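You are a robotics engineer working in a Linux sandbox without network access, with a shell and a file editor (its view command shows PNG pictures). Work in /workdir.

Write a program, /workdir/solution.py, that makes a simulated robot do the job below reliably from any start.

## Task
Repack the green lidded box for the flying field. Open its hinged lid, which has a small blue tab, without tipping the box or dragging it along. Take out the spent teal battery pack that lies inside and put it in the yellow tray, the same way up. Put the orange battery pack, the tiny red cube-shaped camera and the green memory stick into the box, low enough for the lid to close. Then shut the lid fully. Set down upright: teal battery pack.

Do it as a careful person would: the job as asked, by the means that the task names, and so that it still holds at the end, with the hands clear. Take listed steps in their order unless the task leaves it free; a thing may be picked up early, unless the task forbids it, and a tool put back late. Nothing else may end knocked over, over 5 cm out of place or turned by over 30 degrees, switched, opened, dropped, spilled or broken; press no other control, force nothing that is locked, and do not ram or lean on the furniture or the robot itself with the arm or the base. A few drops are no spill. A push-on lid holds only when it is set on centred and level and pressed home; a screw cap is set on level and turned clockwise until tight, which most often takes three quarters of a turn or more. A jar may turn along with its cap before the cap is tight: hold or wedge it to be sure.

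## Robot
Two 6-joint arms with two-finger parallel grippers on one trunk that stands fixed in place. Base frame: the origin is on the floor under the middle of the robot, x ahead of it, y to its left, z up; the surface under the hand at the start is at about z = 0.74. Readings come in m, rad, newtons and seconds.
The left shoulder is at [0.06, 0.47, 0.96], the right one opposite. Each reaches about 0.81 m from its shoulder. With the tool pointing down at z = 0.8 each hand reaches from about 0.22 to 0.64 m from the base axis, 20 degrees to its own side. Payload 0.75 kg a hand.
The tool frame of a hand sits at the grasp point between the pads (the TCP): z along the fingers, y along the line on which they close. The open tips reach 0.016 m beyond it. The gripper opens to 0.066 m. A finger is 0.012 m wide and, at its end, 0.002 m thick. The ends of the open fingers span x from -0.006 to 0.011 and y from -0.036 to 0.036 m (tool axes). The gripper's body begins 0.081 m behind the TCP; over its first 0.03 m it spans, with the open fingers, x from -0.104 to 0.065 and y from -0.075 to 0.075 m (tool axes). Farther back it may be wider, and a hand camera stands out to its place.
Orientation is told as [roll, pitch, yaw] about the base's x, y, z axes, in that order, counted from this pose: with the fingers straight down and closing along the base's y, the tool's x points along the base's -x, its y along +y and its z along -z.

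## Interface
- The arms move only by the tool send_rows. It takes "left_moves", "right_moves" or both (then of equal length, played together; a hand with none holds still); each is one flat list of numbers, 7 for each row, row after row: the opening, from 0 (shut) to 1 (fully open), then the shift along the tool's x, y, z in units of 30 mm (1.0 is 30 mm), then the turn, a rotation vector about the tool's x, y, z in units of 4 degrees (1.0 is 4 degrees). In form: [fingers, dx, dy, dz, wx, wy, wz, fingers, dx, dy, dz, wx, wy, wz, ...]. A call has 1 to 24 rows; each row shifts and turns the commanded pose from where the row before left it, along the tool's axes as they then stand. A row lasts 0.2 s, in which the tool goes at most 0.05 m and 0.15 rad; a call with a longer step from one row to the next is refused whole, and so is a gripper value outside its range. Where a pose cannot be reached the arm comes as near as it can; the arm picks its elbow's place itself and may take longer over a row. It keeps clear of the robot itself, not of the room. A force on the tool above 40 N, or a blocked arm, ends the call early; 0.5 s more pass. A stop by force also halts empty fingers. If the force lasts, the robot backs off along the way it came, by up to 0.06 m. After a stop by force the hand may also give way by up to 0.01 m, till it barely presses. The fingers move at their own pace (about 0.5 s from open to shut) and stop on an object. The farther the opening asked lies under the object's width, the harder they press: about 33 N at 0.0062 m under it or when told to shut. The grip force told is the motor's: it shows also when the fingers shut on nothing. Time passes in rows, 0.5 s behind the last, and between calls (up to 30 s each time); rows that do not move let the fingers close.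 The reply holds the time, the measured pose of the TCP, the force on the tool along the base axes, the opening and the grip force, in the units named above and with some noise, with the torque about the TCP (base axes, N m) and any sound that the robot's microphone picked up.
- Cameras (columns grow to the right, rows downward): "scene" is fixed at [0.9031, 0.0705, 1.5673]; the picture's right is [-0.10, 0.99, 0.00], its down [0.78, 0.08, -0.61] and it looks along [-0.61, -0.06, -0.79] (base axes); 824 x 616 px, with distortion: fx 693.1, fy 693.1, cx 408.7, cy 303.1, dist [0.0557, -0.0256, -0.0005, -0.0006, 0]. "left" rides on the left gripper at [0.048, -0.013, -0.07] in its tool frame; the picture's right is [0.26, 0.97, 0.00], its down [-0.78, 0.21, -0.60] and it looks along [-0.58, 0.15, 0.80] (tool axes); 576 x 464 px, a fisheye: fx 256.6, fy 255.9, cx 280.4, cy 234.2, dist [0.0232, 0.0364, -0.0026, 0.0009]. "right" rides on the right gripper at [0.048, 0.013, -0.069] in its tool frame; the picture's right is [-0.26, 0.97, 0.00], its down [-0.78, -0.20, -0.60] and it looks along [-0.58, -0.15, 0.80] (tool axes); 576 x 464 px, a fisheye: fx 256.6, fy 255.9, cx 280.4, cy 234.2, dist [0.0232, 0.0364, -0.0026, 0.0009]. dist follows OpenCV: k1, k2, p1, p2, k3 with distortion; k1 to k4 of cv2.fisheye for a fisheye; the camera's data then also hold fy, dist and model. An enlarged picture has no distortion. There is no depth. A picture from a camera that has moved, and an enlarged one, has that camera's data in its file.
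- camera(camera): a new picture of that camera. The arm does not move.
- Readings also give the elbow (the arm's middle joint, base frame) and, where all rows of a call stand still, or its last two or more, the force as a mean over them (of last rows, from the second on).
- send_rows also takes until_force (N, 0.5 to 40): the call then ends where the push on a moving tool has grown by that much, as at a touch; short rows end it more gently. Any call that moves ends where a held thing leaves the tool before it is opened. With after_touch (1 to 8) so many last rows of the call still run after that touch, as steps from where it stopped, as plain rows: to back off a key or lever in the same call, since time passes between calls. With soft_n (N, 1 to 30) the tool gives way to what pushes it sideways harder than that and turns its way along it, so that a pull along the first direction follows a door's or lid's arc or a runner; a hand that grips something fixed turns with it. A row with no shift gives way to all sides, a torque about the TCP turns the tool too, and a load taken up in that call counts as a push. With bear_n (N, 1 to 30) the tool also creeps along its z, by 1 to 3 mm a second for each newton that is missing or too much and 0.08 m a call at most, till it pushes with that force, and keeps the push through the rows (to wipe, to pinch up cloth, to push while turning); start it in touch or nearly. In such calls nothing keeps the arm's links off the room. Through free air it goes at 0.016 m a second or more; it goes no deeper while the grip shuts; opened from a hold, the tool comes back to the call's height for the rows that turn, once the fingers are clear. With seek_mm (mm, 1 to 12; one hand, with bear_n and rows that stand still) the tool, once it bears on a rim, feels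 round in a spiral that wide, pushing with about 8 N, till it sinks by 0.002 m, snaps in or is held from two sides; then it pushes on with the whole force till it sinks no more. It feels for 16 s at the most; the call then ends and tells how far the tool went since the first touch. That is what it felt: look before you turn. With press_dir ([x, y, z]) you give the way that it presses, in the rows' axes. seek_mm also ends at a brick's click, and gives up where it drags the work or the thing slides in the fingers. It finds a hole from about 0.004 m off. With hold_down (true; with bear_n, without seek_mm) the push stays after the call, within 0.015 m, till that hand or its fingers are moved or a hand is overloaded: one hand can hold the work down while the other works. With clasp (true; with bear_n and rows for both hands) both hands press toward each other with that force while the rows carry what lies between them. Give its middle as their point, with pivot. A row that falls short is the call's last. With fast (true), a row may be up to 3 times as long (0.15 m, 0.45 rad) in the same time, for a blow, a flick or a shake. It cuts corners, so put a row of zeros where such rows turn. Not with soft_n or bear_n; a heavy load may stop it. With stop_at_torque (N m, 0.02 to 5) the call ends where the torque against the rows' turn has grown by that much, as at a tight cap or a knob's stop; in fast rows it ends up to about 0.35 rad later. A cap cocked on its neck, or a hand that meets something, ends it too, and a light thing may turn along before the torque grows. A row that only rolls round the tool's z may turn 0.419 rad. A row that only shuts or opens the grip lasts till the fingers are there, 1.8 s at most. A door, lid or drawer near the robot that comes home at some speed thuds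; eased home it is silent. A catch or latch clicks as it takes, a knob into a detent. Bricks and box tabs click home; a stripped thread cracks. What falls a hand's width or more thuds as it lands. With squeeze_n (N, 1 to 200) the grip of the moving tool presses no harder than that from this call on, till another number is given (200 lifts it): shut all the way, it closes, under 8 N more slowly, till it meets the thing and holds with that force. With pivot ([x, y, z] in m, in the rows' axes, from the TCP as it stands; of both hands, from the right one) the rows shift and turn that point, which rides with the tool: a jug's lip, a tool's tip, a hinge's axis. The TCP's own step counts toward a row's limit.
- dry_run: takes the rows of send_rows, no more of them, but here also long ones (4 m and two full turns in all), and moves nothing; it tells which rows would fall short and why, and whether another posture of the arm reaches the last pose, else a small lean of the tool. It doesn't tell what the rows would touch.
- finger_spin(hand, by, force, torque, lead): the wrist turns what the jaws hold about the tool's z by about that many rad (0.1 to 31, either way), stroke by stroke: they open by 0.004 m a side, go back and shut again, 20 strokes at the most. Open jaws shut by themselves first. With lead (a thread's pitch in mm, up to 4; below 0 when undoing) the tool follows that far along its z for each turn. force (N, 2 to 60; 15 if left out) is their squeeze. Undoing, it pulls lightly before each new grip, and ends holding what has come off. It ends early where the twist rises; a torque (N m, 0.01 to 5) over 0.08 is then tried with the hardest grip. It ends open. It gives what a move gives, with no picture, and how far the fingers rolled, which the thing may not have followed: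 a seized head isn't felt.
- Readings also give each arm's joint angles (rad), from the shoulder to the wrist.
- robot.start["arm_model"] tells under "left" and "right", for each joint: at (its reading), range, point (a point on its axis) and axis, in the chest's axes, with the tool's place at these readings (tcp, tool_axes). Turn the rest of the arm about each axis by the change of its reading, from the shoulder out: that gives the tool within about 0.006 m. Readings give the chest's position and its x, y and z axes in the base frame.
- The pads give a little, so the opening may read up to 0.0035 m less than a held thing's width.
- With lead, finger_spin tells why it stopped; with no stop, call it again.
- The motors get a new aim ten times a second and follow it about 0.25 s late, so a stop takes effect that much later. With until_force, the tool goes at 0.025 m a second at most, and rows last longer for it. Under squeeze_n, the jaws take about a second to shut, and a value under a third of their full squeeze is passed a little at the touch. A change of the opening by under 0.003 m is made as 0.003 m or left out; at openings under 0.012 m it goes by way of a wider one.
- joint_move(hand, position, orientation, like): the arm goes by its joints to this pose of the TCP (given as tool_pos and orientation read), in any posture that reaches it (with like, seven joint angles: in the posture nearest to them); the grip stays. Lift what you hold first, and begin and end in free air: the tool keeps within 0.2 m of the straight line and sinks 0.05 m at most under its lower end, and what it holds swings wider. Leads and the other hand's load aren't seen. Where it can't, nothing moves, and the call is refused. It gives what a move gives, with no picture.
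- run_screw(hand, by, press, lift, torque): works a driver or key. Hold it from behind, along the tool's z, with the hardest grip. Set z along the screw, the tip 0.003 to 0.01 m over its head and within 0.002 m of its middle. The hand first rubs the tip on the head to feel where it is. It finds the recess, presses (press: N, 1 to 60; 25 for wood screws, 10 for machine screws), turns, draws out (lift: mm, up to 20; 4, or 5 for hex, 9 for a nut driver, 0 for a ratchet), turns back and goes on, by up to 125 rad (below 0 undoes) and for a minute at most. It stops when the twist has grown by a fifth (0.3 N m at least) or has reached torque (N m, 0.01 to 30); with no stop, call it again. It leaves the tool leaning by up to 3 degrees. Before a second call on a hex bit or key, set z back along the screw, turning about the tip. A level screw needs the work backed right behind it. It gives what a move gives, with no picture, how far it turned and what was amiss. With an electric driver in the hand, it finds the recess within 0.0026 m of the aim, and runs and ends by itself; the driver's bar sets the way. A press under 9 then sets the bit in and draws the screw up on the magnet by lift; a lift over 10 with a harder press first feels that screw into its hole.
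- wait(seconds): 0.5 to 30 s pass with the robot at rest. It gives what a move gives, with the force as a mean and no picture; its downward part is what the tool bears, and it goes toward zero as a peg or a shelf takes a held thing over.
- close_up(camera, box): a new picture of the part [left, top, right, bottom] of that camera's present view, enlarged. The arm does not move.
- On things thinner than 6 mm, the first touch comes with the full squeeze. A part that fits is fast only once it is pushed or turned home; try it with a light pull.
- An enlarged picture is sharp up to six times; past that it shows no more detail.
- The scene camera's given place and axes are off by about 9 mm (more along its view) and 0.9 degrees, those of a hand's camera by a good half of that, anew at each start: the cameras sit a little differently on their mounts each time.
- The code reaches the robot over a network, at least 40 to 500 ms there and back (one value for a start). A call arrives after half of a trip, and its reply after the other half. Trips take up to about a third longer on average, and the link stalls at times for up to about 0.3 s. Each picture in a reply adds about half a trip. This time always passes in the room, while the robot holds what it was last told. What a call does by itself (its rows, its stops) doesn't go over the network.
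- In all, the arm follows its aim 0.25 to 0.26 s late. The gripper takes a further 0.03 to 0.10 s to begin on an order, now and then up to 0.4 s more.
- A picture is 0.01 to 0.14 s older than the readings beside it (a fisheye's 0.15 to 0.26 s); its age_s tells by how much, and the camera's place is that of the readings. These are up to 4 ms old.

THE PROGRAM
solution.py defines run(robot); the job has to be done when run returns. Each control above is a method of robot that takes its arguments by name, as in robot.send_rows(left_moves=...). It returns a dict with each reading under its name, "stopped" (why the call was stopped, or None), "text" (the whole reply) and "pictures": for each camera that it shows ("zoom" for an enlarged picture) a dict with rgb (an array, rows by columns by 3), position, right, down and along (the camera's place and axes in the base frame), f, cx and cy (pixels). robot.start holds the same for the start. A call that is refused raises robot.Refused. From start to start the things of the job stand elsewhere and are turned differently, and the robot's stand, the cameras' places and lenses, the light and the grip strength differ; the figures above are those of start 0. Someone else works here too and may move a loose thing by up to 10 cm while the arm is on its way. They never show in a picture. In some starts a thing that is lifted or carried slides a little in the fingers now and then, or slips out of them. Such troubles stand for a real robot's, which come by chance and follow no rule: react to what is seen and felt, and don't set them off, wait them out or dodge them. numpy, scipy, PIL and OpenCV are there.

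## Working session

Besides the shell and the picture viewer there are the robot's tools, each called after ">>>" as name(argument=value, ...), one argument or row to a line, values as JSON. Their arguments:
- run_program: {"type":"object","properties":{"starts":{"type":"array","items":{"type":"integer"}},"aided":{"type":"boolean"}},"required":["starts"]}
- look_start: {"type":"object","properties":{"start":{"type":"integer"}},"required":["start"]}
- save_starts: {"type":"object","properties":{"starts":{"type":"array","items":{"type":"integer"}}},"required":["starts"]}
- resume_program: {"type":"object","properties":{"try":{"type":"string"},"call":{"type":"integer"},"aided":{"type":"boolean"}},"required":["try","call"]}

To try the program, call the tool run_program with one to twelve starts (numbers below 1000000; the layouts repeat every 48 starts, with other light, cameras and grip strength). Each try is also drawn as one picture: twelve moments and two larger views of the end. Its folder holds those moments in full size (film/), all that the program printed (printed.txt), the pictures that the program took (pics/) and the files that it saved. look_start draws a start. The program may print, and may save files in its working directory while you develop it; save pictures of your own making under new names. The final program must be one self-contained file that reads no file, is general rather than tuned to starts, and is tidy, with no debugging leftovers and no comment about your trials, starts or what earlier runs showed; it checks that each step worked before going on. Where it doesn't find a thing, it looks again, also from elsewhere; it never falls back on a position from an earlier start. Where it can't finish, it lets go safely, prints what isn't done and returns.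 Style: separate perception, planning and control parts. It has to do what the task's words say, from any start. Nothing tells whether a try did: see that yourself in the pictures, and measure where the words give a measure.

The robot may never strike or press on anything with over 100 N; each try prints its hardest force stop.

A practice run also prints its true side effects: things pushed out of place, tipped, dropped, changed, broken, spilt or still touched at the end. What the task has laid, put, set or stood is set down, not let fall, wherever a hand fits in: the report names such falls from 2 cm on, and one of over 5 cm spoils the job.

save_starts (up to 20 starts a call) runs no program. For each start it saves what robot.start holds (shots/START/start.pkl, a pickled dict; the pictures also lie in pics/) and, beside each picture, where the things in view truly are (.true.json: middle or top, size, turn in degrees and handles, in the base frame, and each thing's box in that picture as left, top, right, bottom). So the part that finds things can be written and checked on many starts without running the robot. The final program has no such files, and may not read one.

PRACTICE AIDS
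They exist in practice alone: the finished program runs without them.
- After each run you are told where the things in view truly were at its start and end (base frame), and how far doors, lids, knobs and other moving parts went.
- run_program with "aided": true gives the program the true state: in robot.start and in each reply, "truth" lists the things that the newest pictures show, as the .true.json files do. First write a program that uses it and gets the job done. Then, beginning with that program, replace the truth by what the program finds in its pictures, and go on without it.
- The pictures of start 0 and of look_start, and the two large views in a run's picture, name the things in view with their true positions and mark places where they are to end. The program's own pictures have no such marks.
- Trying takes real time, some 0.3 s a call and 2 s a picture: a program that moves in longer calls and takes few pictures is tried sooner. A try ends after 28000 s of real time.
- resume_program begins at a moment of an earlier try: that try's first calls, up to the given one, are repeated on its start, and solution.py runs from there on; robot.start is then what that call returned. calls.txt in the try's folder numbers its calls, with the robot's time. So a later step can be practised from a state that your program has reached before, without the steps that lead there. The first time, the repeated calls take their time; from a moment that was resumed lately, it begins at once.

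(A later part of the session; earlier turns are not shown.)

```bash
cd /workdir && cut -c1-190 runs/030_start2/log.txt | sed -n 8,75p; grep -c . runs/030_start2/log.txt; grep -E 'SETBACK|!!' runs/030_start2/log.txt | cut -c1-300
```

```text
[21] see right  box(-0,-3,-0)lid0.0/-0.0 tra(-0,-5,-0) ora(1,-5,-1) sti(-5,-2,-0) cam(1,-4,2)
[26] see right  box(-0,-3,-0)lid0.0/-0.0
[33] see left  box(-1,-4,-0)lid0.0/-0.0 sti(-5,-0,1)
[36] see left  sti(-5,-0,1)
[39] catch 0 0 62.0 0.0 [-51.7 -82.6  63.1] [ -5.7 -84.8  49.5] [-38.   82.7  58.1] -0.0 | F [-15. -10.   6.] [-14.  10.   5.] box [0. 0. 0.] y0 t0 lid -0.0
[40] catch 8 0 62.0 0.0 [-51.3 -82.2  64. ] [ -5.3 -84.4  50.4] [-38.   82.7  58.3] -1.2 | F [ -5. -14.  -4.] [-1. 12. -8.] box [0. 0. 0.] y0 t0 lid -0.0
[41] catch 16 0 62.0 0.0 [-51.1 -82.2  64.4] [ -5.  -84.1  51.1] [-37.7  82.7  59.5] -2.2 | F [  5. -18.  -6.] [ 4. 17. -8.] box [0. 0. 0.] y0 t0 lid -0.0
[42] catch 16 0 67.0 0.0 [-52.9 -82.3  65. ] [ -7.  -84.4  51. ] [-37.   82.4  60.3] -2.5 | F [ 15. -11. -10.] [ -4.  20. -10.] box [0. 0. 0.] y0 t0 lid -0.0
[43] catch 16 0 69.0 0.0 [-52.9 -82.3  65.9] [ -7.1 -84.4  51.9] [-36.7  82.1  60.7] -2.3 | F [ 18.  -9. -11.] [-3. 21.  5.] box [ 0. -1.  0.] y-1 t0 lid -0.0
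[44] catch 16 0 71.0 0.0 [-52.8 -82.6  67. ] [ -6.9 -84.8  53.1] [-36.7  82.   60.7] -1.9 | F [ 18. -10. -12.] [-8. 24.  4.] box [ 0. -1.  0.] y-1 t0 lid -0.0
[45] catch 16 0 73.0 0.0 [-53.  -82.4  69.2] [ -7.1 -84.5  55.3] [-36.5  82.   60.6] -1.5 | F [ 17. -10. -11.] [-7. 23.  4.] box [ 0. -1.  0.] y-1 t0 lid -0.0
[46] catch 16 0 75.0 0.0 [-53.  -82.3  70.6] [ -7.1 -84.5  56.6] [-36.6  81.8  60.5] -1.1 | F [ 17.  -9. -12.] [-13.  26.   6.] box [ 0. -1.  0.] y-1 t0 lid 0.1
[47] catch 16 0 77.0 0.0 [-53.3 -82.5  70.4] [ -7.4 -84.7  56.4] [-36.4  81.8  60.3] -0.8 | F [ 20.  -8. -14.] [-8. 24.  6.] box [ 0. -1.  0.] y0 t0 lid 0.1
[48] catch 18 3 70.4 0.0 [-52.8 -82.4  70.1] [ -6.7 -84.2  56.8] [-35.8  81.6  60.3] -0.6 | F [-16. -30.  10.] [ 4. 20.  4.] box [ 0. -1.  0.] y-1 t0 lid 0.1
[49] !! stopped in row 1 (right hand): the force on the tool passed its limit at 40 N (the readings are from after the stop); the commanded pose is now the measured one ['stops so far: 1, th
[49] catch 25 6 70.4 0.0 [-50.9 -82.6  70. ] [ -4.8 -84.4  56.9] [-35.8  82.3  59.7] -0.4 | F [ 4.  2. -0.] [-1.  2. -0.] box [ 0. -1.  0.] y-1 t0 lid 0.0
[50] !! None ['stops so far: 1, the hardest at 40 N'] [ 17.   7. -10.] [15. -9. -8.] box [ 0. -2.  0.] y0 t0 lid -0.0
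Trying again: an arm was stopped at the catch
[50] SETBACK an arm was stopped at the catch | box [ 0. -2.  0.] y0 t0 lid -0.0
[50] stroke right 2.3 58 | box [ 0. -2.  0.] y0 t0 lid -0.0
[51] !! None ['stops so far: 1, the hardest at 40 N'] [2. 2. 4.] [11. -6. -8.] box [ 0. -2.  0.] y0 t0 lid -0.0
[52] !! None ['stops so far: 1, the hardest at 40 N'] [-13.  -7.   7.] [10. -6. -7.] box [ 0. -2.  0.] y0 t0 lid -0.0
[53] !! None ['stops so far: 1, the hardest at 40 N'] [-12.  -4.   8.] [ 9. -5. -5.] box [ 0. -2.  0.] y0 t0 lid -0.0
[54] !! None ['stops so far: 1, the hardest at 40 N'] [-10.  -3.   6.] [ 8. -5. -6.] box [ 0. -2.  0.] y0 t0 lid -0.0
[55] !! None ['stops so far: 1, the hardest at 40 N'] [-14.  -4.   8.] [ 8. -5. -6.] box [ 0. -2.  0.] y0 t0 lid -0.0
[56] !! None ['stops so far: 1, the hardest at 40 N'] [ -0.  -3. -12.] [ 7. -3. -5.] box [ 0. -4. 13.] y2 t10 lid 0.0
[57] !! None ['stops so far: 1, the hardest at 40 N'] [ 0. -2. -8.] [ 7. -2. -4.] box [ 0. 14. 42.] y2 t39 lid -0.0
[58] !! None ['stops so far: 1, the hardest at 40 N'] [-17. -11.   2.] [ 6. -3. -4.] box [  2. -31.   0.] y2 t0 lid -0.0
[58] led [ 4.5 -2.3 -1.8] | box [  2. -31.   0.] y2 t0 lid -0.0
[59] !! None ['stops so far: 1, the hardest at 40 N'] [19. 10. -6.] [ 6. -3. -4.] box [  2. -31.   0.] y2 t0 lid -0.0
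[60] see scene  box(-2,-5,0)lid41.6/-0.0 tra(1,-5,-0) ora(1,-4,-1) sti(-8,-0,0)
[61] !! None ['stops so far: 1, the hardest at 40 N'] [14.  8. -6.] [14. -4.  4.] box [  2. -31.   0.] y2 t0 lid -0.0
[62] !! None ['stops so far: 1, the hardest at 40 N'] [14.  7. -5.] [14. -4.  5.] box [  2. -31.   0.] y2 t0 lid -0.0
[62] stroke right 2.4 105 | box [  2. -31.   0.] y2 t0 lid -0.0
[63] !! None ['stops so far: 1, the hardest at 40 N'] [2. 2. 5.] [ 9. -3.  2.] box [  2. -31.   0.] y2 t0 lid -0.0
[64] !! None ['stops so far: 1, the hardest at 40 N'] [-8. -5.  6.] [10. -2.  2.] box [  2. -31.   0.] y2 t0 lid -0.0
[65] !! None ['stops so far: 1, the hardest at 40 N'] [3. 1. 4.] [ 8. -3.  2.] box [  2. -31.   0.] y2 t0 lid -0.0
[66] !! None ['stops so far: 1, the hardest at 40 N'] [16.  5. -8.] [ 9. -2.  2.] box [  2. -31.   0.] y2 t0 lid -0.0
[67] !! None ['stops so far: 1, the hardest at 40 N'] [11.  3. -9.] [ 8. -2.  0.] box [  2. -31.   0.] y2 t0 lid -0.0
[68] !! None ['stops so far: 1, the hardest at 40 N'] [ 4.  1. -8.] [ 6. -2.  1.] box [  2. -31.   0.] y2 t0 lid -0.0
[69] !! None ['stops so far: 1, the hardest at 40 N'] [-16. -12.   2.] [ 5. -1.  1.] box [  2. -31.   0.] y2 t0 lid -0.0
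[70] !! None ['stops so far: 1, the hardest at 40 N'] [-17. -15.   2.] [ 4. -2. -0.] box [  2. -31.   0.] y2 t0 lid -0.0
[70] led [ 1.8 -0.9 -1.1] | box [  2. -31.   0.] y2 t0 lid -0.0
[71] !! None ['stops so far: 1, the hardest at 40 N'] [18. 15. -5.] [ 5. -2.  0.] box [  2. -31.   0.] y2 t0 lid -0.0
[72] see scene  box(-2,-5,0)lid97.5/-0.0 tra(0,-5,-0) ora(1,-4,-1) sti(-6,-1,1) cam(-1,-3,0)
[73] !! None ['stops so far: 1, the hardest at 40 N'] [14.  6.  2.] [ 4. -0. -1.] box [  2. -31.   0.] y2 t0 lid -0.0
[74] !! None ['stops so far: 1, the hardest at 40 N'] [13.  4.  4.] [ 4. -1. -0.] box [  2. -31.   0.] y2 t0 lid -0.0
[75] see scene  box(-2,-5,0)lid97.5/-0.0 tra(0,-5,-0) ora(1,-3,-1) sti(-6,-1,1) cam(-1,-3,-1)
[76] !! None ['stops so far: 1, the hardest at 40 N'] [-12.  -9.   1.] [ 2. -2. -1.] box [  2. -31.   0.] y2 t0 lid -0.0
[77] !! None ['stops so far: 1, the hardest at 40 N'] [-12.  -9.   1.] [ 2. -1.  0.] box [  2. -31.   0.] y2 t0 lid -0.0
[78] see right  box(-2,-5,0)lid97.5/-0.0
[79] !! None ['stops so far: 1, the hardest at 40 N'] [14.  4.  4.] [ 2. -1.  0.] box [  2. -31.   0.] y2 t0 lid -0.0
[80] !! None ['stops so far: 1, the hardest at 40 N'] [10.  4.  2.] [-12.  16. -11.] box [  2. -31.   0.] y2 t0 lid -0.0
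[81] !! None ['stops so far: 1, the hardest at 40 N'] [8. 3. 1.] [-13.  24.  -2.] box [  2. -31.   0.] y2 t0 lid -0.0
[82] !! None ['stops so far: 1, the hardest at 40 N'] [10.  3.  1.] [-12.  23.  -0.] box [  2. -31.   0.] y2 t0 lid -0.0
[83] see left  box(-2,-4,0)lid97.5/-0.0 ora(1,-2,-1)
[84] !! None ['stops so far: 1, the hardest at 40 N'] [6. 2. 1.] [ 15. -13.   9.] box [  2. -31.   0.] y2 t0 lid -0.0
[85] !! None ['stops so far: 1, the hardest at 40 N'] [6. 2. 1.] [13. -5.  5.] box [  2. -31.   0.] y2 t0 lid -0.0
[86] !! None ['stops so far: 1, the hardest at 40 N'] [2. 0. 6.] [10. -4.  4.] box [  2. -31.   0.] y2 t0 lid -0.0
[87] !! None ['stops so far: 1, the hardest at 40 N'] [ 1. -1.  6.] [10. -3.  4.] box [  2. -31.   0.] y2 t0 lid -0.0
[88] see right  box(-2,-3,0)lid97.5/-0.0 tra(-2,-3,-0) sti(-7,-1,0)
[89] !! None ['stops so far: 1, the hardest at 40 N'] [ 2.  2. -8.] [ 8. -2.  1.] box [  2. -31.   0.] y2 t0 lid -0.0
[90] !! None ['stops so far: 1, the hardest at 40 N'] [ 3.  2. -6.] [-10.  13.  -5.] box [  2. -31.   0.] y2 t0 lid -0.0
[91] !! None ['stops so far: 1, the hardest at 40 N'] [ 4.  2. -3.] [-12.  20.   3.] box [  2. -31.   0.] y2 t0 lid -0.0
[92] !! None ['stops so far: 1, the hardest at 40 N'] [ 4.  1. -3.] [-11.  20.   2.] box [  2. -31.   0.] y2 t0 lid -0.0
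[93] see left  box(-2,-4,0)lid97.5/-0.0 tra(-1,-4,0)
[94] !! None ['stops so far: 1, the hardest at 40 N'] [ 4.  2. -2.] [ 13. -12.   4.] box [  2. -31.   0.] y2 t0 lid -0.0
[95] !! None ['stops so far: 1, the hardest at 40 N'] [ 4.  1. -2.] [13. -4.  6.] box [  2. -31.   0.] y2 t0 lid -0.0
559
[49] !! stopped in row 1 (right hand): the force on the tool passed its limit at 40 N (the readings are from after the stop); the commanded pose is now the measured one ['stops so far: 1, the hardest at 40 N'] [ 4.  2. -0.] [-1.  2. -0.] box [ 0. -1.  0.] y-1 t0 lid 0.0
[50] !! None ['stops so far: 1, the hardest at 40 N'] [ 17.   7. -10.] [15. -9. -8.] box [ 0. -2.  0.] y0 t0 lid -0.0
[50] SETBACK an arm was stopped at the catch | box [ 0. -2.  0.] y0 t0 lid -0.0
[51] !! None ['stops so far: 1, the hardest at 40 N'] [2. 2. 4.] [11. -6. -8.] box [ 0. -2.  0.] y0 t0 lid -0.0
[52] !! None ['stops so far: 1, the hardest at 40 N'] [-13.  -7.   7.] [10. -6. -7.] box [ 0. -2.  0.] y0 t0 lid -0.0
[53] !! None ['stops so far: 1, the hardest at 40 N'] [-12.  -4.   8.] [ 9. -5. -5.] box [ 0. -2.  0.] y0 t0 lid -0.0
[54] !! None ['stops so far: 1, the hardest at 40 N'] [-10.  -3.   6.] [ 8. -5. -6.] box [ 0. -2.  0.] y0 t0 lid -0.0
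[55] !! None ['stops so far: 1, the hardest at 40 N'] [-14.  -4.   8.] [ 8. -5. -6.] box [ 0. -2.  0.] y0 t0 lid -0.0
[56] !! None ['stops so far: 1, the hardest at 40 N'] [ -0.  -3. -12.] [ 7. -3. -5.] box [ 0. -4. 13.] y2 t10 lid 0.0
[57] !! None ['stops so far: 1, the hardest at 40 N'] [ 0. -2. -8.] [ 7. -2. -4.] box [ 0. 14. 42.] y2 t39 lid -0.0
[58] !! None ['stops so far: 1, the hardest at 40 N'] [-17. -11.   2.] [ 6. -3. -4.] box [  2. -31.   0.] y2 t0 lid -0.0
[59] !! None ['stops so far: 1, the hardest at 40 N'] [19. 10. -6.] [ 6. -3. -4.] box [  2. -31.   0.] y2 t0 lid -0.0
[61] !! None ['stops so far: 1, the hardest at 40 N'] [14.  8. -6.] [14. -4.  4.] box [  2. -31.   0.] y2 t0 lid -0.0
[62] !! None ['stops so far: 1, the hardest at 40 N'] [14.  7. -5.] [14. -4.  5.] box [  2. -31.   0.] y2 t0 lid -0.0
[63] !! None ['stops so far: 1, the hardest at 40 N'] [2. 2. 5.] [ 9. -3.  2.] box [  2. -31.   0.] y2 t0 lid -0.0
[64] !! None ['stops so far: 1, the hardest at 40 N'] [-8. -5.  6.] [10. -2.  2.] box [  2. -31.   0.] y2 t0 lid -0.0
[65] !! None ['stops so far: 1, the hardest at 40 N'] [3. 1. 4.] [ 8. -3.  2.] box [  2. -31.   0.] y2 t0 lid -0.0
[66] !! None ['stops so far: 1, the hardest at 40 N'] [16.  5. -8.] [ 9. -2.  2.] box [  2. -31.   0.] y2 t0 lid -0.0
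[67] !! None ['stops so far: 1, the hardest at 40 N'] [11.  3. -9.] [ 8. -2.  0.] box [  2. -31.   0.] y2 t0 lid -0.0
[68] !! None ['stops so far: 1, the hardest at 40 N'] [ 4.  1. -8.] [ 6. -2.  1.] box [  2. -31.   0.] y2 t0 lid -0.0
[69] !! None ['stops so far: 1, the hardest at 40 N'] [-16. -12.   2.] [ 5. -1.  1.] box [  2. -31.   0.] y2 t0 lid -0.0
[70] !! None ['stops so far: 1, the hardest at 40 N'] [-17. -15.   2.] [ 4. -2. -0.] box [  2. -31.   0.] y2 t0 lid -0.0
[71] !! None ['stops so far: 1, the hardest at 40 N'] [18. 15. -5.] [ 5. -2.  0.] box [  2. -31.   0.] y2 t0 lid -0.0
[73] !! None ['stops so far: 1, the hardest at 40 N'] [14.  6.  2.] [ 4. -0. -1.] box [  2. -31.   0.] y2 t0 lid -0.0
[74] !! None ['stops so far: 1, the hardest at 40 N'] [13.  4.  4.] [ 4. -1. -0.] box [  2. -31.   0.] y2 t0 lid -0.0
[76] !! None ['stops so far: 1, the hardest at 40 N'] [-12.  -9.   1.] [ 2. -2. -1.] box [  2. -31.   0.] y2 t0 lid -0.0
[77] !! None ['stops so far: 1, the hardest at 40 N'] [-12.  -9.   1.] [ 2. -1.  0.] box [  2. -31.   0.] y2 t0 lid -0.0
[79] !! None ['stops so far: 1, the hardest at 40 N'] [14.  4.  4.] [ 2. -1.  0.] box [  2. -31.   0.] y2 t0 lid -0.0
[80] !! None ['stops so far: 1, the hardest at 40 N'] [10.  4.  2.] [-12.  16. -11.] box [  2. -31.   0.] y2 t0 lid -0.0
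[81] !! None ['stops so far: 1, the hardest at 40 N'] [8. 3. 1.] [-13.  24.  -2.] box [  2. -31.   0.] y2 t0 lid -0.0
[82] !! None ['stops so far: 1, the hardest at 40 N'] [10.  3.  1.] [-12.  23.  -0.] box [  2. -31.   0.] y2 t0 lid -0.0
[84] !! None ['stops so far: 1, the hardest at 40 N'] [6. 2. 1.] [ 15. -13.   9.] box [  2. -31.   0.] y2 t0 lid -0.0
[85] !! None ['stops so far: 1, the hardest at 40 N'] [6. 2. 1.] [13. -5.  5.] box [  2. -31.   0.] y2 t0 lid -0.0
[86] !! None ['stops so far: 1, the hardest at 40 N'] [2. 0. 6.] [10. -4.  4.] box [  2. -31.   0.] y2 t0 lid -0.0
[87] !! None ['stops so far: 1, the hardest at 40 N'] [ 1. -1.  6.] [10. -3.  4.] box [  2. -31.   0.] y2 t0 lid -0.0
[89] !! None ['stops so far: 1, the hardest at 40 N'] [ 2.  2. -8.] [ 8. -2.  1.] box [  2. -31.   0.] y2 t0 lid -0.0
[90] !! None ['stops so far: 1, the hardest at 40 N'] [ 3.  2. -6.] [-10.  13.  -5.] box [  2. -31.   0.] y2 t0 lid -0.0
[91] !! None ['stops so far: 1, the hardest at 40 N'] [ 4.  2. -3.] [-12.  20.   3.] box [  2. -31.   0.] y2 t0 lid -0.0
[92] !! None ['stops so far: 1, the hardest at 40 N'] [ 4.  1. -3.] [-11.  20.   2.] box [  2. -31.   0.] y2 t0 lid -0.0
[94] !! None ['stops so far: 1, the hardest at 40 N'] [ 4.  2. -2.] [ 13. -12.   4.] box [  2. -31.   0.] y2 t0 lid -0.0
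[95] !! None ['stops so far: 1, the hardest at 40 N'] [ 4.  1. -2.] [13. -4.  6.] box [  2. -31.   0.] y2 t0 lid -0.0
[96] !! None ['stops so far: 1, the hardest at 40 N'] [1. 0. 6.] [11. -4.  2.] box [  2. -31.   0.] y2 t0 lid -0.0
[97] !! None ['stops so far: 1, the hardest at 40 N'] [2. 1. 6.] [10. -3.  3.] box [  2. -31.   0.] y2 t0 lid -0.0
[99] !! None ['stops so far: 1, the hardest at 40 N'] [ 2.  2. -8.] [10. -2.  4.] box [  2. -31.   0.] y2 t0 lid -0.0
[100] !! None ['stops so far: 1, the hardest at 40 N'] [ 4.  2. -4.] [-8. 16. -5.] box [  2. -31.   0.] y2 t0 lid -0.0
[101] !! None ['stops so far: 1, the hardest at 40 N'] [ 5.  2. -4.] [-7. 14.  3.] box [  2. -31.   0.] y2 t0 lid -0.0
[102] !! None ['stops so far: 1, the hardest at 40 N'] [ 6.  2. -4.] [-3.  9.  2.] box [  2. -31.   0.] y2 t0 lid -0.0
[104] !! None ['stops so far: 1, the hardest at 40 N'] [ 5.  2. -2.] [ 15. -11.   9.] box [  2. -31.   0.] y2 t0 lid -0.0
[105] !! None ['stops so far: 1, the hardest at 40 N'] [ 5.  2. -2.] [13. -5.  7.] box [  2. -31.   0.] y2 t0 lid -0.0
[106] !! None ['stops so far: 1, the hardest at 40 N'] [-11.  -7.  -0.] [11. -4.  5.] box [  2. -31.   0.] y2 t0 lid -0.0
[107] !! None ['stops so far: 1, the hardest at 40 N'] [-11.  -7.   1.] [10. -4.  4.] box [  2. -31.   0.] y2 t0 lid -0.0
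[109] !! None ['stops so far: 1, the hardest at 40 N'] [13.  4.  4.] [ 9. -3.  3.] box [  2. -31.   0.] y2 t0 lid -0.0
[110] !! None ['stops so far: 1, the hardest at 40 N'] [10.  4.  2.] [-10.  15.  -5.] box [  2. -31.   0.] y2 t0 lid -0.0
[111] !! None ['stops so far: 1, the hardest at 40 N'] [ 9.  2. -0.] [-10.  25.   1.] box [  2. -31.   0.] y2 t0 lid -0.0
[112] !! None ['stops so far: 1, the hardest at 40 N'] [7. 3. 1.] [-10.  23.   1.] box [  2. -31.   0.] y2 t0 lid -0.0
[114] !! None ['stops so far: 1, the hardest at 40 N'] [6. 3. 0.] [ 18. -16.  13.] box [  2. -31.   0.] y2 t0 lid -0.0
[115] !! None ['stops so far: 1, the hardest at 40 N'] [6. 2. 0.] [14. -3.  7.] box [  2. -31.   0.] y2 t0 lid -0.0
[116] !! None ['stops so far: 1, the hardest at 40 N'] [ -6. -11.   0.] [10. -2.  5.] box [  2. -31.   0.] y2 t0 lid -0.0
[117] !! None ['stops so far: 1, the hardest at 40 N'] [-3. -7.  1.] [ 9. -3.  4.] box [  2. -31.   0.] y2 t0 lid -0.0
[119] !! None ['stops so far: 1, the hardest at 40 N'] [14.  3.  5.] [ 7. -1.  2.] box [  2. -31.   0.] y2 t0 lid -0.0
[120] !! None ['stops so far: 1, the hardest at 40 N'] [10.  2.  3.] [-7. 12.  0.] box [  2. -31.   0.] y2 t0 lid -0.0
[121] !! None ['stops so far: 1, the hardest at 40 N'] [12.  3.  2.] [-8. 14. -2.] box [  2. -31.   0.] y2 t0 lid -0.0
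< truncated lines 133-354 >
...0.0
[405] !! None ['stops so far: 1, the hardest at 40 N'] [-12. -10.   1.] [ 8. -3.  1.] box [  2. -31.   0.] y2 t0 lid -0.0
[407] !! None ['stops so far: 1, the hardest at 40 N'] [14.  5.  6.] [ 6. -1. -0.] box [  2. -31.   0.] y2 t0 lid -0.0
[408] !! None ['stops so far: 1, the hardest at 40 N'] [10.  2.  2.] [-16.   8.   3.] box [  2. -31.   0.] y2 t0 lid -0.0
[409] !! None ['stops so far: 1, the hardest at 40 N'] [10.  4.  2.] [-16.   7.   2.] box [  2. -31.   0.] y2 t0 lid -0.0
[411] !! None ['stops so far: 1, the hardest at 40 N'] [8. 2. 2.] [ 0.  1. -8.] box [  2. -31.   0.] y2 t0 lid -0.0
[412] !! None ['stops so far: 1, the hardest at 40 N'] [9. 2. 1.] [ 1.  1. -9.] box [  2. -31.   0.] y2 t0 lid -0.0
[414] !! None ['stops so far: 1, the hardest at 40 N'] [7. 2. 1.] [12. -5.  5.] box [  2. -31.   0.] y2 t0 lid -0.0
[415] !! None ['stops so far: 1, the hardest at 40 N'] [-11. -14.  -1.] [10. -3.  3.] box [  2. -31.   0.] y2 t0 lid -0.0
[416] !! None ['stops so far: 1, the hardest at 40 N'] [ -5. -11.   2.] [ 8. -2.  2.] box [  2. -31.   0.] y2 t0 lid -0.0
[417] !! None ['stops so far: 1, the hardest at 40 N'] [ -4. -10.   2.] [ 8. -2.  2.] box [  2. -31.   0.] y2 t0 lid -0.0
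[419] !! None ['stops so far: 1, the hardest at 40 N'] [14.  9.  3.] [ 7. -3.  1.] box [  2. -31.   0.] y2 t0 lid -0.0
[420] !! None ['stops so far: 1, the hardest at 40 N'] [14.  4.  4.] [ 6. -2.  1.] box [  2. -31.   0.] y2 t0 lid -0.0
[421] !! None ['stops so far: 1, the hardest at 40 N'] [11.  4.  2.] [-14.   7.  -1.] box [  2. -31.   0.] y2 t0 lid -0.0
[422] !! None ['stops so far: 1, the hardest at 40 N'] [11.  3.  2.] [-14.   7.  -1.] box [  2. -31.   0.] y2 t0 lid -0.0
[423] SETBACK the teal pack is nowhere to be seen | box [  2. -31.   0.] y2 t0 lid -0.0
[424] !! None ['stops so far: 1, the hardest at 40 N'] [8. 2. 1.] [13. -4.  5.] box [  2. -31.   0.] y2 t0 lid -0.0
[426] !! None ['stops so far: 1, the hardest at 40 N'] [-12. -10.   1.] [10. -4.  3.] box [  2. -31.   0.] y2 t0 lid -0.0
[427] !! None ['stops so far: 1, the hardest at 40 N'] [-11.  -9.   1.] [10. -3.  2.] box [  2. -31.   0.] y2 t0 lid -0.0
[429] !! None ['stops so far: 1, the hardest at 40 N'] [14.  5.  5.] [ 9. -2.  1.] box [  2. -31.   0.] y2 t0 lid -0.0
[430] !! None ['stops so far: 1, the hardest at 40 N'] [10.  3.  3.] [-12.  16. -12.] box [  2. -31.   0.] y2 t0 lid -0.0
[431] !! None ['stops so far: 1, the hardest at 40 N'] [8. 2. 1.] [-14.  24.  -2.] box [  2. -31.   0.] y2 t0 lid -0.0
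[432] !! None ['stops so far: 1, the hardest at 40 N'] [8. 2. 0.] [-11.  22.  -1.] box [  2. -31.   0.] y2 t0 lid -0.0
[434] !! None ['stops so far: 1, the hardest at 40 N'] [7. 2. 1.] [ 14. -12.   8.] box [  2. -31.   0.] y2 t0 lid -0.0
[435] !! None ['stops so far: 1, the hardest at 40 N'] [ 6.  2. -0.] [13. -4.  6.] box [  2. -31.   0.] y2 t0 lid -0.0
[436] !! None ['stops so far: 1, the hardest at 40 N'] [2. 0. 7.] [10. -3.  4.] box [  2. -31.   0.] y2 t0 lid -0.0
[437] !! None ['stops so far: 1, the hardest at 40 N'] [1. 0. 6.] [10. -3.  4.] box [  2. -31.   0.] y2 t0 lid -0.0
[439] !! None ['stops so far: 1, the hardest at 40 N'] [ 2.  2. -8.] [10. -2.  3.] box [  2. -31.   0.] y2 t0 lid -0.0
[440] !! None ['stops so far: 1, the hardest at 40 N'] [ 4.  2. -4.] [-11.  15.  -9.] box [  2. -31.   0.] y2 t0 lid -0.0
[441] !! None ['stops so far: 1, the hardest at 40 N'] [ 4.  2. -3.] [-9. 16.  4.] box [  2. -31.   0.] y2 t0 lid -0.0
[442] !! None ['stops so far: 1, the hardest at 40 N'] [ 4.  2. -3.] [-7. 16.  4.] box [  2. -31.   0.] y2 t0 lid -0.0
[444] !! None ['stops so far: 1, the hardest at 40 N'] [ 4.  1. -2.] [ 17. -12.   6.] box [  2. -31.   0.] y2 t0 lid -0.0
[445] !! None ['stops so far: 1, the hardest at 40 N'] [ 4.  2. -1.] [13. -4.  7.] box [  2. -31.   0.] y2 t0 lid -0.0
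[446] !! None ['stops so far: 1, the hardest at 40 N'] [1. 0. 7.] [11. -4.  6.] box [  2. -31.   0.] y2 t0 lid -0.0
[447] !! None ['stops so far: 1, the hardest at 40 N'] [ 1. -0.  6.] [ 9. -3.  5.] box [  2. -31.   0.] y2 t0 lid -0.0
[449] !! None ['stops so far: 1, the hardest at 40 N'] [ 4.  2. -5.] [ 9. -2.  4.] box [  2. -31.   0.] y2 t0 lid -0.0
[450] !! None ['stops so far: 1, the hardest at 40 N'] [ 5.  2. -4.] [-9. 15. -4.] box [  2. -31.   0.] y2 t0 lid -0.0
[451] !! None ['stops so far: 1, the hardest at 40 N'] [ 5.  3. -2.] [-8. 20. -0.] box [  2. -31.   0.] y2 t0 lid -0.0
[452] !! None ['stops so far: 1, the hardest at 40 N'] [ 4.  2. -2.] [-9. 20. -1.] box [  2. -31.   0.] y2 t0 lid -0.0
[454] !! None ['stops so far: 1, the hardest at 40 N'] [ 5.  2. -2.] [ 16. -10.   9.] box [  2. -31.   0.] y2 t0 lid -0.0
[455] !! None ['stops so far: 1, the hardest at 40 N'] [ 5.  2. -1.] [13. -4.  8.] box [  2. -31.   0.] y2 t0 lid -0.0
[456] !! None ['stops so far: 1, the hardest at 40 N'] [-13.  -8.  -0.] [11. -3.  5.] box [  2. -31.   0.] y2 t0 lid -0.0
[457] !! None ['stops so far: 1, the hardest at 40 N'] [-11.  -7.   0.] [10. -4.  5.] box [  2. -31.   0.] y2 t0 lid -0.0
[459] !! None ['stops so far: 1, the hardest at 40 N'] [13.  4.  3.] [ 8. -3.  3.] box [  2. -31.   0.] y2 t0 lid -0.0
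[460] !! None ['stops so far: 1, the hardest at 40 N'] [11.  3.  1.] [-11.  14.  -4.] box [  2. -31.   0.] y2 t0 lid -0.0
[461] !! None ['stops so far: 1, the hardest at 40 N'] [8. 3. 1.] [-10.  25.   1.] box [  2. -31.   0.] y2 t0 lid -0.0
[462] !! None ['stops so far: 1, the hardest at 40 N'] [ 8.  4. -0.] [-9. 23.  2.] box [  2. -31.   0.] y2 t0 lid -0.0
[464] !! None ['stops so far: 1, the hardest at 40 N'] [ 6.  2. -0.] [ 18. -16.  13.] box [  2. -31.   0.] y2 t0 lid -0.0
[465] !! None ['stops so far: 1, the hardest at 40 N'] [6. 1. 0.] [13. -5.  6.] box [  2. -31.   0.] y2 t0 lid -0.0
[466] !! None ['stops so far: 1, the hardest at 40 N'] [ -8. -13.   0.] [10. -3.  4.] box [  2. -31.   0.] y2 t0 lid -0.0
[467] !! None ['stops so far: 1, the hardest at 40 N'] [ -7. -12.  -0.] [ 9. -3.  4.] box [  2. -31.   0.] y2 t0 lid -0.0
[469] !! None ['stops so far: 1, the hardest at 40 N'] [13.  5.  2.] [ 7. -1.  2.] box [  2. -31.   0.] y2 t0 lid -0.0
[470] !! None ['stops so far: 1, the hardest at 40 N'] [10.  3.  2.] [-8. 15. -2.] box [  2. -31.   0.] y2 t0 lid -0.0
[471] !! None ['stops so far: 1, the hardest at 40 N'] [9. 4. 1.] [-7. 13. -1.] box [  2. -31.   0.] y2 t0 lid -0.0
[473] !! None ['stops so far: 1, the hardest at 40 N'] [8. 2. 1.] [13. -5.  5.] box [  2. -31.   0.] y2 t0 lid -0.0
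[474] !! None ['stops so far: 1, the hardest at 40 N'] [-12. -11.   2.] [10. -3.  3.] box [  2. -31.   0.] y2 t0 lid -0.0
[475] !! None ['stops so far: 1, the hardest at 40 N'] [-11. -10.   0.] [10. -3.  2.] box [  2. -31.   0.] y2 t0 lid -0.0
[477] !! None ['stops so far: 1, the hardest at 40 N'] [14.  4.  5.] [ 8. -2.  1.] box [  2. -31.   0.] y2 t0 lid -0.0
[478] !! None ['stops so far: 1, the hardest at 40 N'] [11.  3.  2.] [-10.   4.   3.] box [  2. -31.   0.] y2 t0 lid -0.0
[479] !! None ['stops so far: 1, the hardest at 40 N'] [12.  2.  4.] [-8.  4.  3.] box [  2. -31.   0.] y2 t0 lid -0.0
[481] !! None ['stops so far: 1, the hardest at 40 N'] [10.  3.  3.] [ 14. -11.  -2.] box [  2. -31.   0.] y2 t0 lid -0.0
[482] !! None ['stops so far: 1, the hardest at 40 N'] [11.  2.  2.] [ 13. -10.  -1.] box [  2. -31.   0.] y2 t0 lid -0.0
[484] !! None ['stops so far: 1, the hardest at 40 N'] [8. 2. 1.] [13. -4.  5.] box [  2. -31.   0.] y2 t0 lid -0.0
[485] !! None ['stops so far: 1, the hardest at 40 N'] [-11. -14.  -2.] [10. -3.  2.] box [  2. -31.   0.] y2 t0 lid -0.0
[486] !! None ['stops so far: 1, the hardest at 40 N'] [ -9. -19.   0.] [10. -2.  2.] box [  2. -31.   0.] y2 t0 lid -0.0
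[487] !! None ['stops so far: 1, the hardest at 40 N'] [ -8. -17.   1.] [ 8. -2.  1.] box [  2. -31.   0.] y2 t0 lid -0.0
[489] !! None ['stops so far: 1, the hardest at 40 N'] [15.  8.  3.] [ 6. -2.  1.] box [  2. -31.   0.] y2 t0 lid -0.0
[490] !! None ['stops so far: 1, the hardest at 40 N'] [13.  4.  4.] [ 6. -1.  1.] box [  2. -31.   0.] y2 t0 lid -0.0
[491] !! None ['stops so far: 1, the hardest at 40 N'] [11.  3.  3.] [-14.   6.  -0.] box [  2. -31.   0.] y2 t0 lid -0.0
[492] !! None ['stops so far: 1, the hardest at 40 N'] [12.  4.  2.] [-14.   7.  -0.] box [  2. -31.   0.] y2 t0 lid -0.0
[493] SETBACK the teal pack is nowhere to be seen | box [  2. -31.   0.] y2 t0 lid -0.0
[494] !! None ['stops so far: 1, the hardest at 40 N'] [10.  3.  1.] [13. -5.  5.] box [  2. -31.   0.] y2 t0 lid -0.0
[496] !! None ['stops so far: 1, the hardest at 40 N'] [-10.  -9.   1.] [ 9. -3.  2.] box [  2. -31.   0.] y2 t0 lid -0.0
[497] !! None ['stops so far: 1, the hardest at 40 N'] [-10.  -7.   2.] [10. -2.  4.] box [  2. -31.   0.] y2 t0 lid -0.0
[499] !! None ['stops so far: 1, the hardest at 40 N'] [14.  5.  6.] [ 8. -2.  2.] box [  2. -31.   0.] y2 t0 lid -0.0
[500] !! None ['stops so far: 1, the hardest at 40 N'] [9. 3. 4.] [-12.  15. -10.] box [  2. -31.   0.] y2 t0 lid -0.0
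[501] !! None ['stops so far: 1, the hardest at 40 N'] [8. 3. 2.] [-13.  23.  -1.] box [  2. -31.   0.] y2 t0 lid -0.0
[502] !! None ['stops so far: 1, the hardest at 40 N'] [9. 2. 2.] [-12.  23.  -2.] box [  2. -31.   0.] y2 t0 lid -0.0
[504] !! None ['stops so far: 1, the hardest at 40 N'] [7. 2. 0.] [ 13. -12.   7.] box [  2. -31.   0.] y2 t0 lid -0.0
[505] !! None ['stops so far: 1, the hardest at 40 N'] [6. 2. 1.] [13. -4.  6.] box [  2. -31.   0.] y2 t0 lid -0.0
[506] !! None ['stops so far: 1, the hardest at 40 N'] [0. 0. 7.] [10. -4.  5.] box [  2. -31.   0.] y2 t0 lid -0.0
[507] !! None ['stops so far: 1, the hardest at 40 N'] [ 2. -1.  6.] [10. -4.  4.] box [  2. -31.   0.] y2 t0 lid -0.0
[509] !! None ['stops so far: 1, the hardest at 40 N'] [ 2.  2. -8.] [ 8. -3.  3.] box [  2. -31.   0.] y2 t0 lid -0.0
[510] !! None ['stops so far: 1, the hardest at 40 N'] [ 5.  1. -4.] [-12.  14.  -8.] box [  2. -31.   0.] y2 t0 lid -0.0
[511] !! None ['stops so far: 1, the hardest at 40 N'] [ 6.  2. -2.] [-11.  20.   2.] box [  2. -31.   0.] y2 t0 lid -0.0
[512] !! None ['stops so far: 1, the hardest at 40 N'] [ 5.  1. -2.] [-11.  20.   2.] box [  2. -31.   0.] y2 t0 lid -0.0
[514] !! None ['stops so far: 1, the hardest at 40 N'] [ 5.  2. -1.] [ 17. -12.   8.] box [  2. -31.   0.] y2 t0 lid -0.0
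[515] !! None ['stops so far: 1, the hardest at 40 N'] [ 6.  2. -2.] [10. -2.  4.] box [  2. -31.   0.] y2 t0 lid -0.0
[516] !! None ['stops so far: 1, the hardest at 40 N'] [2. 1. 5.] [ 8. -2.  3.] box [  2. -31.   0.] y2 t0 lid -0.0
[517] !! None ['stops so far: 1, the hardest at 40 N'] [ 0. -1.  6.] [ 8. -4.  2.] box [  2. -31.   0.] y2 t0 lid -0.0
[519] !! None ['stops so far: 1, the hardest at 40 N'] [ 2.  1. -8.] [ 7. -2.  1.] box [  2. -31.   0.] y2 t0 lid -0.0
[520] !! None ['stops so far: 1, the hardest at 40 N'] [ 4.  2. -5.] [-8. 14. -5.] box [  2. -31.   0.] y2 t0 lid -0.0
[521] !! None ['stops so far: 1, the hardest at 40 N'] [ 6.  2. -3.] [-9. 20. -1.] box [  2. -31.   0.] y2 t0 lid -0.0
[522] !! None ['stops so far: 1, the hardest at 40 N'] [ 5.  2. -3.] [-9. 19.  0.] box [  2. -31.   0.] y2 t0 lid -0.0
[524] !! None ['stops so far: 1, the hardest at 40 N'] [ 6.  2. -1.] [ 15. -10.  10.] box [  2. -31.   0.] y2 t0 lid -0.0
[525] !! None ['stops so far: 1, the hardest at 40 N'] [ 6.  2. -1.] [13. -4.  8.] box [  2. -31.   0.] y2 t0 lid -0.0
[526] !! None ['stops so far: 1, the hardest at 40 N'] [-12.  -8.  -1.] [11. -4.  6.] box [  2. -31.   0.] y2 t0 lid -0.0
[527] !! None ['stops so far: 1, the hardest at 40 N'] [-12.  -8.  -0.] [10. -2.  5.] box [  2. -31.   0.] y2 t0 lid -0.0
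[529] !! None ['stops so far: 1, the hardest at 40 N'] [14.  5.  4.] [ 8. -3.  2.] box [  2. -31.   0.] y2 t0 lid -0.0
[530] !! None ['stops so far: 1, the hardest at 40 N'] [10.  3.  3.] [-10.  14.  -5.] box [  2. -31.   0.] y2 t0 lid -0.0
[531] !! None ['stops so far: 1, the hardest at 40 N'] [8. 2. 2.] [-10.  24.   2.] box [  2. -31.   0.] y2 t0 lid -0.0
[532] !! None ['stops so far: 1, the hardest at 40 N'] [9. 2. 1.] [-10.  23.   1.] box [  2. -31.   0.] y2 t0 lid -0.0
[534] !! None ['stops so far: 1, the hardest at 40 N'] [7. 2. 1.] [ 17. -16.  11.] box [  2. -31.   0.] y2 t0 lid -0.0
[535] !! None ['stops so far: 1, the hardest at 40 N'] [6. 1. 0.] [12. -4.  7.] box [  2. -31.   0.] y2 t0 lid -0.0
[536] !! None ['stops so far: 1, the hardest at 40 N'] [ -7. -14.  -1.] [10. -3.  4.] box [  2. -31.   0.] y2 t0 lid -0.0
[537] !! None ['stops so far: 1, the hardest at 40 N'] [ -6. -13.  -0.] [ 9. -3.  3.] box [  2. -31.   0.] y2 t0 lid -0.0
[539] !! None ['stops so far: 1, the hardest at 40 N'] [14.  5.  3.] [10. -2.  6.] box [  2. -31.   0.] y2 t0 lid -0.0
[540] !! None ['stops so far: 1, the hardest at 40 N'] [10.  4.  2.] [-8. 15. -1.] box [  2. -31.   0.] y2 t0 lid -0.0
[541] !! None ['stops so far: 1, the hardest at 40 N'] [10.  4.  2.] [-7. 13. -0.] box [  2. -31.   0.] y2 t0 lid -0.0
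[543] !! None ['stops so far: 1, the hardest at 40 N'] [8. 2. 1.] [13. -4.  5.] box [  2. -31.   0.] y2 t0 lid -0.0
[544] !! None ['stops so far: 1, the hardest at 40 N'] [-12. -10.   1.] [ 7. -2.  0.] box [  2. -31.   0.] y2 t0 lid -0.0
[545] !! None ['stops so far: 1, the hardest at 40 N'] [-11.  -9.   1.] [ 6. -2.  0.] box [  2. -31.   0.] y2 t0 lid -0.0
[547] !! None ['stops so far: 1, the hardest at 40 N'] [14.  5.  5.] [ 6. -2. -0.] box [  2. -31.   0.] y2 t0 lid -0.0
[548] !! None ['stops so far: 1, the hardest at 40 N'] [10.  4.  1.] [-16.   8.   2.] box [  2. -31.   0.] y2 t0 lid -0.0
[549] !! None ['stops so far: 1, the hardest at 40 N'] [10.  3.  2.] [-14.   7.   2.] box [  2. -31.   0.] y2 t0 lid -0.0
[551] !! None ['stops so far: 1, the hardest at 40 N'] [8. 3. 1.] [11. -8. -2.] box [  2. -31.   0.] y2 t0 lid -0.0
[552] !! None ['stops so far: 1, the hardest at 40 N'] [8. 3. 0.] [10. -7. -3.] box [  2. -31.   0.] y2 t0 lid -0.0
[554] !! None ['stops so far: 1, the hardest at 40 N'] [7. 2. 1.] [13. -4.  6.] box [  2. -31.   0.] y2 t0 lid -0.0
[555] !! None ['stops so far: 1, the hardest at 40 N'] [-12. -14.  -2.] [10. -4.  3.] box [  2. -31.   0.] y2 t0 lid -0.0
[556] !! None ['stops so far: 1, the hardest at 40 N'] [ -9. -18.   0.] [10. -2.  2.] box [  2. -31.   0.] y2 t0 lid -0.0
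[557] !! None ['stops so far: 1, the hardest at 40 N'] [ -8. -18.   0.] [ 9. -3.  3.] box [  2. -31.   0.] y2 t0 lid -0.0
[559] !! None ['stops so far: 1, the hardest at 40 N'] [14.  8.  2.] [ 7. -2.  1.] box [  2. -31.   0.] y2 t0 lid -0.0
[560] !! None ['stops so far: 1, the hardest at 40 N'] [14.  4.  4.] [ 5. -2.  0.] box [  2. -31.   0.] y2 t0 lid -0.0
[561] !! None ['stops so far: 1, the hardest at 40 N'] [12.  4.  3.] [-14.   7.  -2.] box [  2. -31.   0.] y2 t0 lid -0.0
[562] !! None ['stops so far: 1, the hardest at 40 N'] [11.  4.  3.] [-13.   7.  -1.] box [  2. -31.   0.] y2 t0 lid -0.0
[563] SETBACK the teal pack is nowhere to be seen | box [  2. -31.   0.] y2 t0 lid -0.0
```

```bash
cd /workdir && grep -v ' catch ' runs/030_start13/log.txt | cut -c1-170 | sed -n 12,120p
```

```text
[54] see right  box(-9,-1,0)lid0.0/-0.0 tra(-3,-3,0) ora(-8,-6,1)
[57] see right  box(-7,-2,0)lid0.2/-0.0 tra(-4,-4,0) ora(-8,-6,1)
[60] see right  box(-7,-2,0)lid0.3/-0.0 tra(-4,-4,0) ora(-8,-5,1)
[66] see right  box(-7,-2,0)lid0.3/-0.0 tra(-4,-4,0) ora(3,-7,-6)
[70] see left  box(-7,-3,1)lid0.3/-0.0 ora(-6,-2,1) sti(-13,-2,2) cam(-10,-6,0)
[76] see left  sti(-13,-2,2)
[104] see right  box(-5,-3,2)lid3.8/2.6 tra(-4,-4,0) ora(-7,-6,-0)
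[107] see right  box(-6,-2,1)lid2.9/2.6 tra(-3,-4,0) ora(-7,-5,1)
[107] stroke right 2.6 58 | box [ 0. -3.  0.] y-1 t0 lid 2.6
[111] led [-0.1 -1.4  0.1] | box [1. 1. 0.] y0 t0 lid 58.1
[113] see scene  box(-7,-2,1)lid60.0/58.2 tra(-4,-3,0) ora(-8,-5,1)
[115] stroke right 1.2 105 | box [1. 0. 0.] y0 t0 lid 58.2
[122] led [ 0.1  0.1 -0.3] | box [1. 0. 0.] y0 t0 lid 104.5
[124] see scene  box(-7,-2,1)lid105.0/104.6 tra(-3,-3,0) tea(-5,-3,1)
[124] pick teal pack right [180. -20.   0.   0.   0.   0.] 0.3 0.5 False | box [1. 0. 0.] y0 t0 lid 104.6
[129] see right  box(-6,-2,1)lid105.0/104.6 tra(-2,-3,1) ora(19,7,-81) tea(-6,-2,1) sti(-15,-2,1)
[136] see right  box(-6,-2,1)lid105.0/104.6 tra(-1,-3,1) ora(19,5,-84) tea(-6,-2,1)
[137] down [0.3 0.1 2.6] | box [1. 0. 0.] y0 t0 lid 104.6
[138] shut 34.7 [2.1 1.  2.9] | box [1. 0. 0.] y0 t0 lid 104.6
[139] placing 0.2 0.742 | box [1. 0. 0.] y0 t0 lid 104.6
[143] see right  box(-6,-1,1)lid105.0/104.6 tra(-2,-2,1)
[143] placing 0.1 0.742 | box [1. 0. 0.] y0 t0 lid 104.6
[147] touch [ 0.1 -1.   4.6] 34.7 | box [1. 0. 0.] y0 t0 lid 104.6
[152] see right  box(-6,-0,1)lid105.0/104.6 tra(-3,-3,1) tea(-3,-3,1) sti(-14,-1,1)
[152] pick orange pack right [  0. -30.   0.  12.   0.   0.] 1.7 5.9 False | box [1. 0. 0.] y0 t0 lid 104.6
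[156] see right  box(-6,-1,1)lid105.0/104.6 tra(-3,-2,0) ora(-7,-4,-1) tea(-3,-4,1) sti(-12,0,1)
[163] see right  ora(-7,-4,1) cam(-10,-3,0)
[164] down [ 0.5  1.  -0.6] | box [1. 0. 0.] y0 t0 lid 104.6
[165] shut 37.3 [ 1.   2.5 -0.7] | box [1. 0. 0.] y0 t0 lid 104.6
[166] placing 4.3 0.744 | box [1. 0. 0.] y0 t0 lid 104.6
[170] see right  box(-7,-1,1)lid105.0/104.6
[170] placing 4.3 0.744 | box [1. 0. 0.] y0 t0 lid 104.6
[175] touch [ 3.  -1.1  7.4] 36.7 | box [1. 0. 0.] y0 t0 lid 104.6
[180] see right  box(-6,-1,1)lid105.0/104.6 ora(-5,0,1)
[180] pick camera right [180  20  16   0   0   0] 2.1 5.4 False | box [1. 0. 0.] y0 t0 lid 104.6
[183] see right  box(-7,-1,1)lid105.0/104.6 cam(-7,-2,1)
[190] see right  cam(-7,-2,1)
[191] down [ 0.6 -2.9  1.6] | box [1. 0. 0.] y0 t0 lid 104.6
[192] shut 18.4 [ 2.  -2.1 -1. ] | box [1. 0. 0.] y0 t0 lid 104.6
[193] placing 3.2 0.744 | box [1. 0. 0.] y0 t0 lid 104.6
[197] see right  box(-6,-1,1)lid104.9/104.6 ora(-6,-0,1)
[197] placing 3.2 0.744 | box [1. 0. 0.] y0 t0 lid 104.6
[202] touch [-0.5  2.7  4.5] 18.0 | box [1. 0. 0.] y0 t0 lid 104.6
[207] see right  box(-6,-1,1)lid105.0/104.6 ora(-6,-2,1) cam(-7,-3,-0)
[207] pick stick right [  0. -10.   0.   0.   0.   0.] 0.2 0.4 False | box [1. 0. 0.] y0 t0 lid 104.6
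[211] see right  box(-5,-1,1)lid105.0/104.6 sti(-12,-1,1)
[216] see right  sti(-12,-1,1)
[217] down [3.4 1.7 3.6] | box [1. 0. 0.] y0 t0 lid 104.6
[218] shut 16.0 [3.7 2.2 3.3] | box [1. 0. 0.] y0 t0 lid 104.6
[219] placing 0.2 0.744 | box [1. 0. 0.] y0 t0 lid 104.6
[223] see right  box(-5,-1,1)lid105.0/104.6 tra(-4,-2,0) tea(-1,-4,0)
[223] placing 0.2 0.744 | box [1. 0. 0.] y0 t0 lid 104.6
[228] touch [ 1.2 -0.4  2.5] 16.0 | box [1. 0. 0.] y0 t0 lid 104.6
[229] touch [ 1.6 -0.5  4.8] 16.0 | box [1. 0. 0.] y0 t0 lid 104.6
[234] see right  box(-5,-1,1)lid105.0/104.6 tra(-4,-1,0) tea(-1,-5,0)
[236] stroke left 0.5 58 | box [1. 0. 0.] y0 t0 lid 104.6
[243] led [-0.3  0.6  1.6] | box [1. 0. 0.] y0 t0 lid 60.4
[245] see scene  box(-7,-1,1)lid60.2/60.3 tra(-2,-1,0) tea(-7,-5,1)
[245] stroke left 2.5 0 | box [1. 0. 0.] y0 t0 lid 60.3
[252] led [-2.1 -0.7 -0.1] | box [1. 0. 0.] y0 t0 lid 2.6
[253] press 5 [-52.7 -67.1  74.2] | F [ 2.  1. -0.] [ 12. -15.   7.] box [1. 1. 0.] y0 t0 lid 2.0
[254] press 10 [-52.7 -66.9  73.4] | F [2. 1. 0.] [ 7. -8.  9.] box [1. 1. 0.] y0 t0 lid 1.7
[255] press 15 [-53.5 -66.   72.6] | F [ 2.  0. -0.] [ 2. -2. 12.] box [0. 1. 0.] y0 t0 lid 1.3
[256] !! None ['heard: click'] [2. 1. 1.] [ 2. -0. 15.] box [0. 2. 0.] y0 t0 lid -0.0
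[256] press 20 [-54.  -65.4  68.8] | F [2. 1. 1.] [ 2. -0. 15.] box [0. 2. 0.] y0 t0 lid -0.0
[259] see scene  box(-6,-2,0)lid41.6/-0.0 tra(-2,-1,0) tea(-7,-5,1)
Trying again: no free way for the left arm
[259] SETBACK no free way for the left arm | box [-1.  2.  0.] y0 t0 lid -0.0
Trying again: no free way for the left arm
[259] SETBACK no free way for the left arm | box [-1.  2.  0.] y0 t0 lid -0.0
Trying again: no free way for the left arm
[259] SETBACK no free way for the left arm | box [-1.  2.  0.] y0 t0 lid -0.0
Trying again: no free way for the left arm
[259] SETBACK no free way for the left arm | box [-1.  2.  0.] y0 t0 lid -0.0
Trying again: no free way for the left arm
[259] SETBACK no free way for the left arm | box [-1.  2.  0.] y0 t0 lid -0.0
Trying again: no free way for the left arm
[259] SETBACK no free way for the left arm | box [-1.  2.  0.] y0 t0 lid -0.0
NOT shut
calls 259 real 705 sim 535.5 box [-1.  2.  0.] y0 t0 lid -0.0
```

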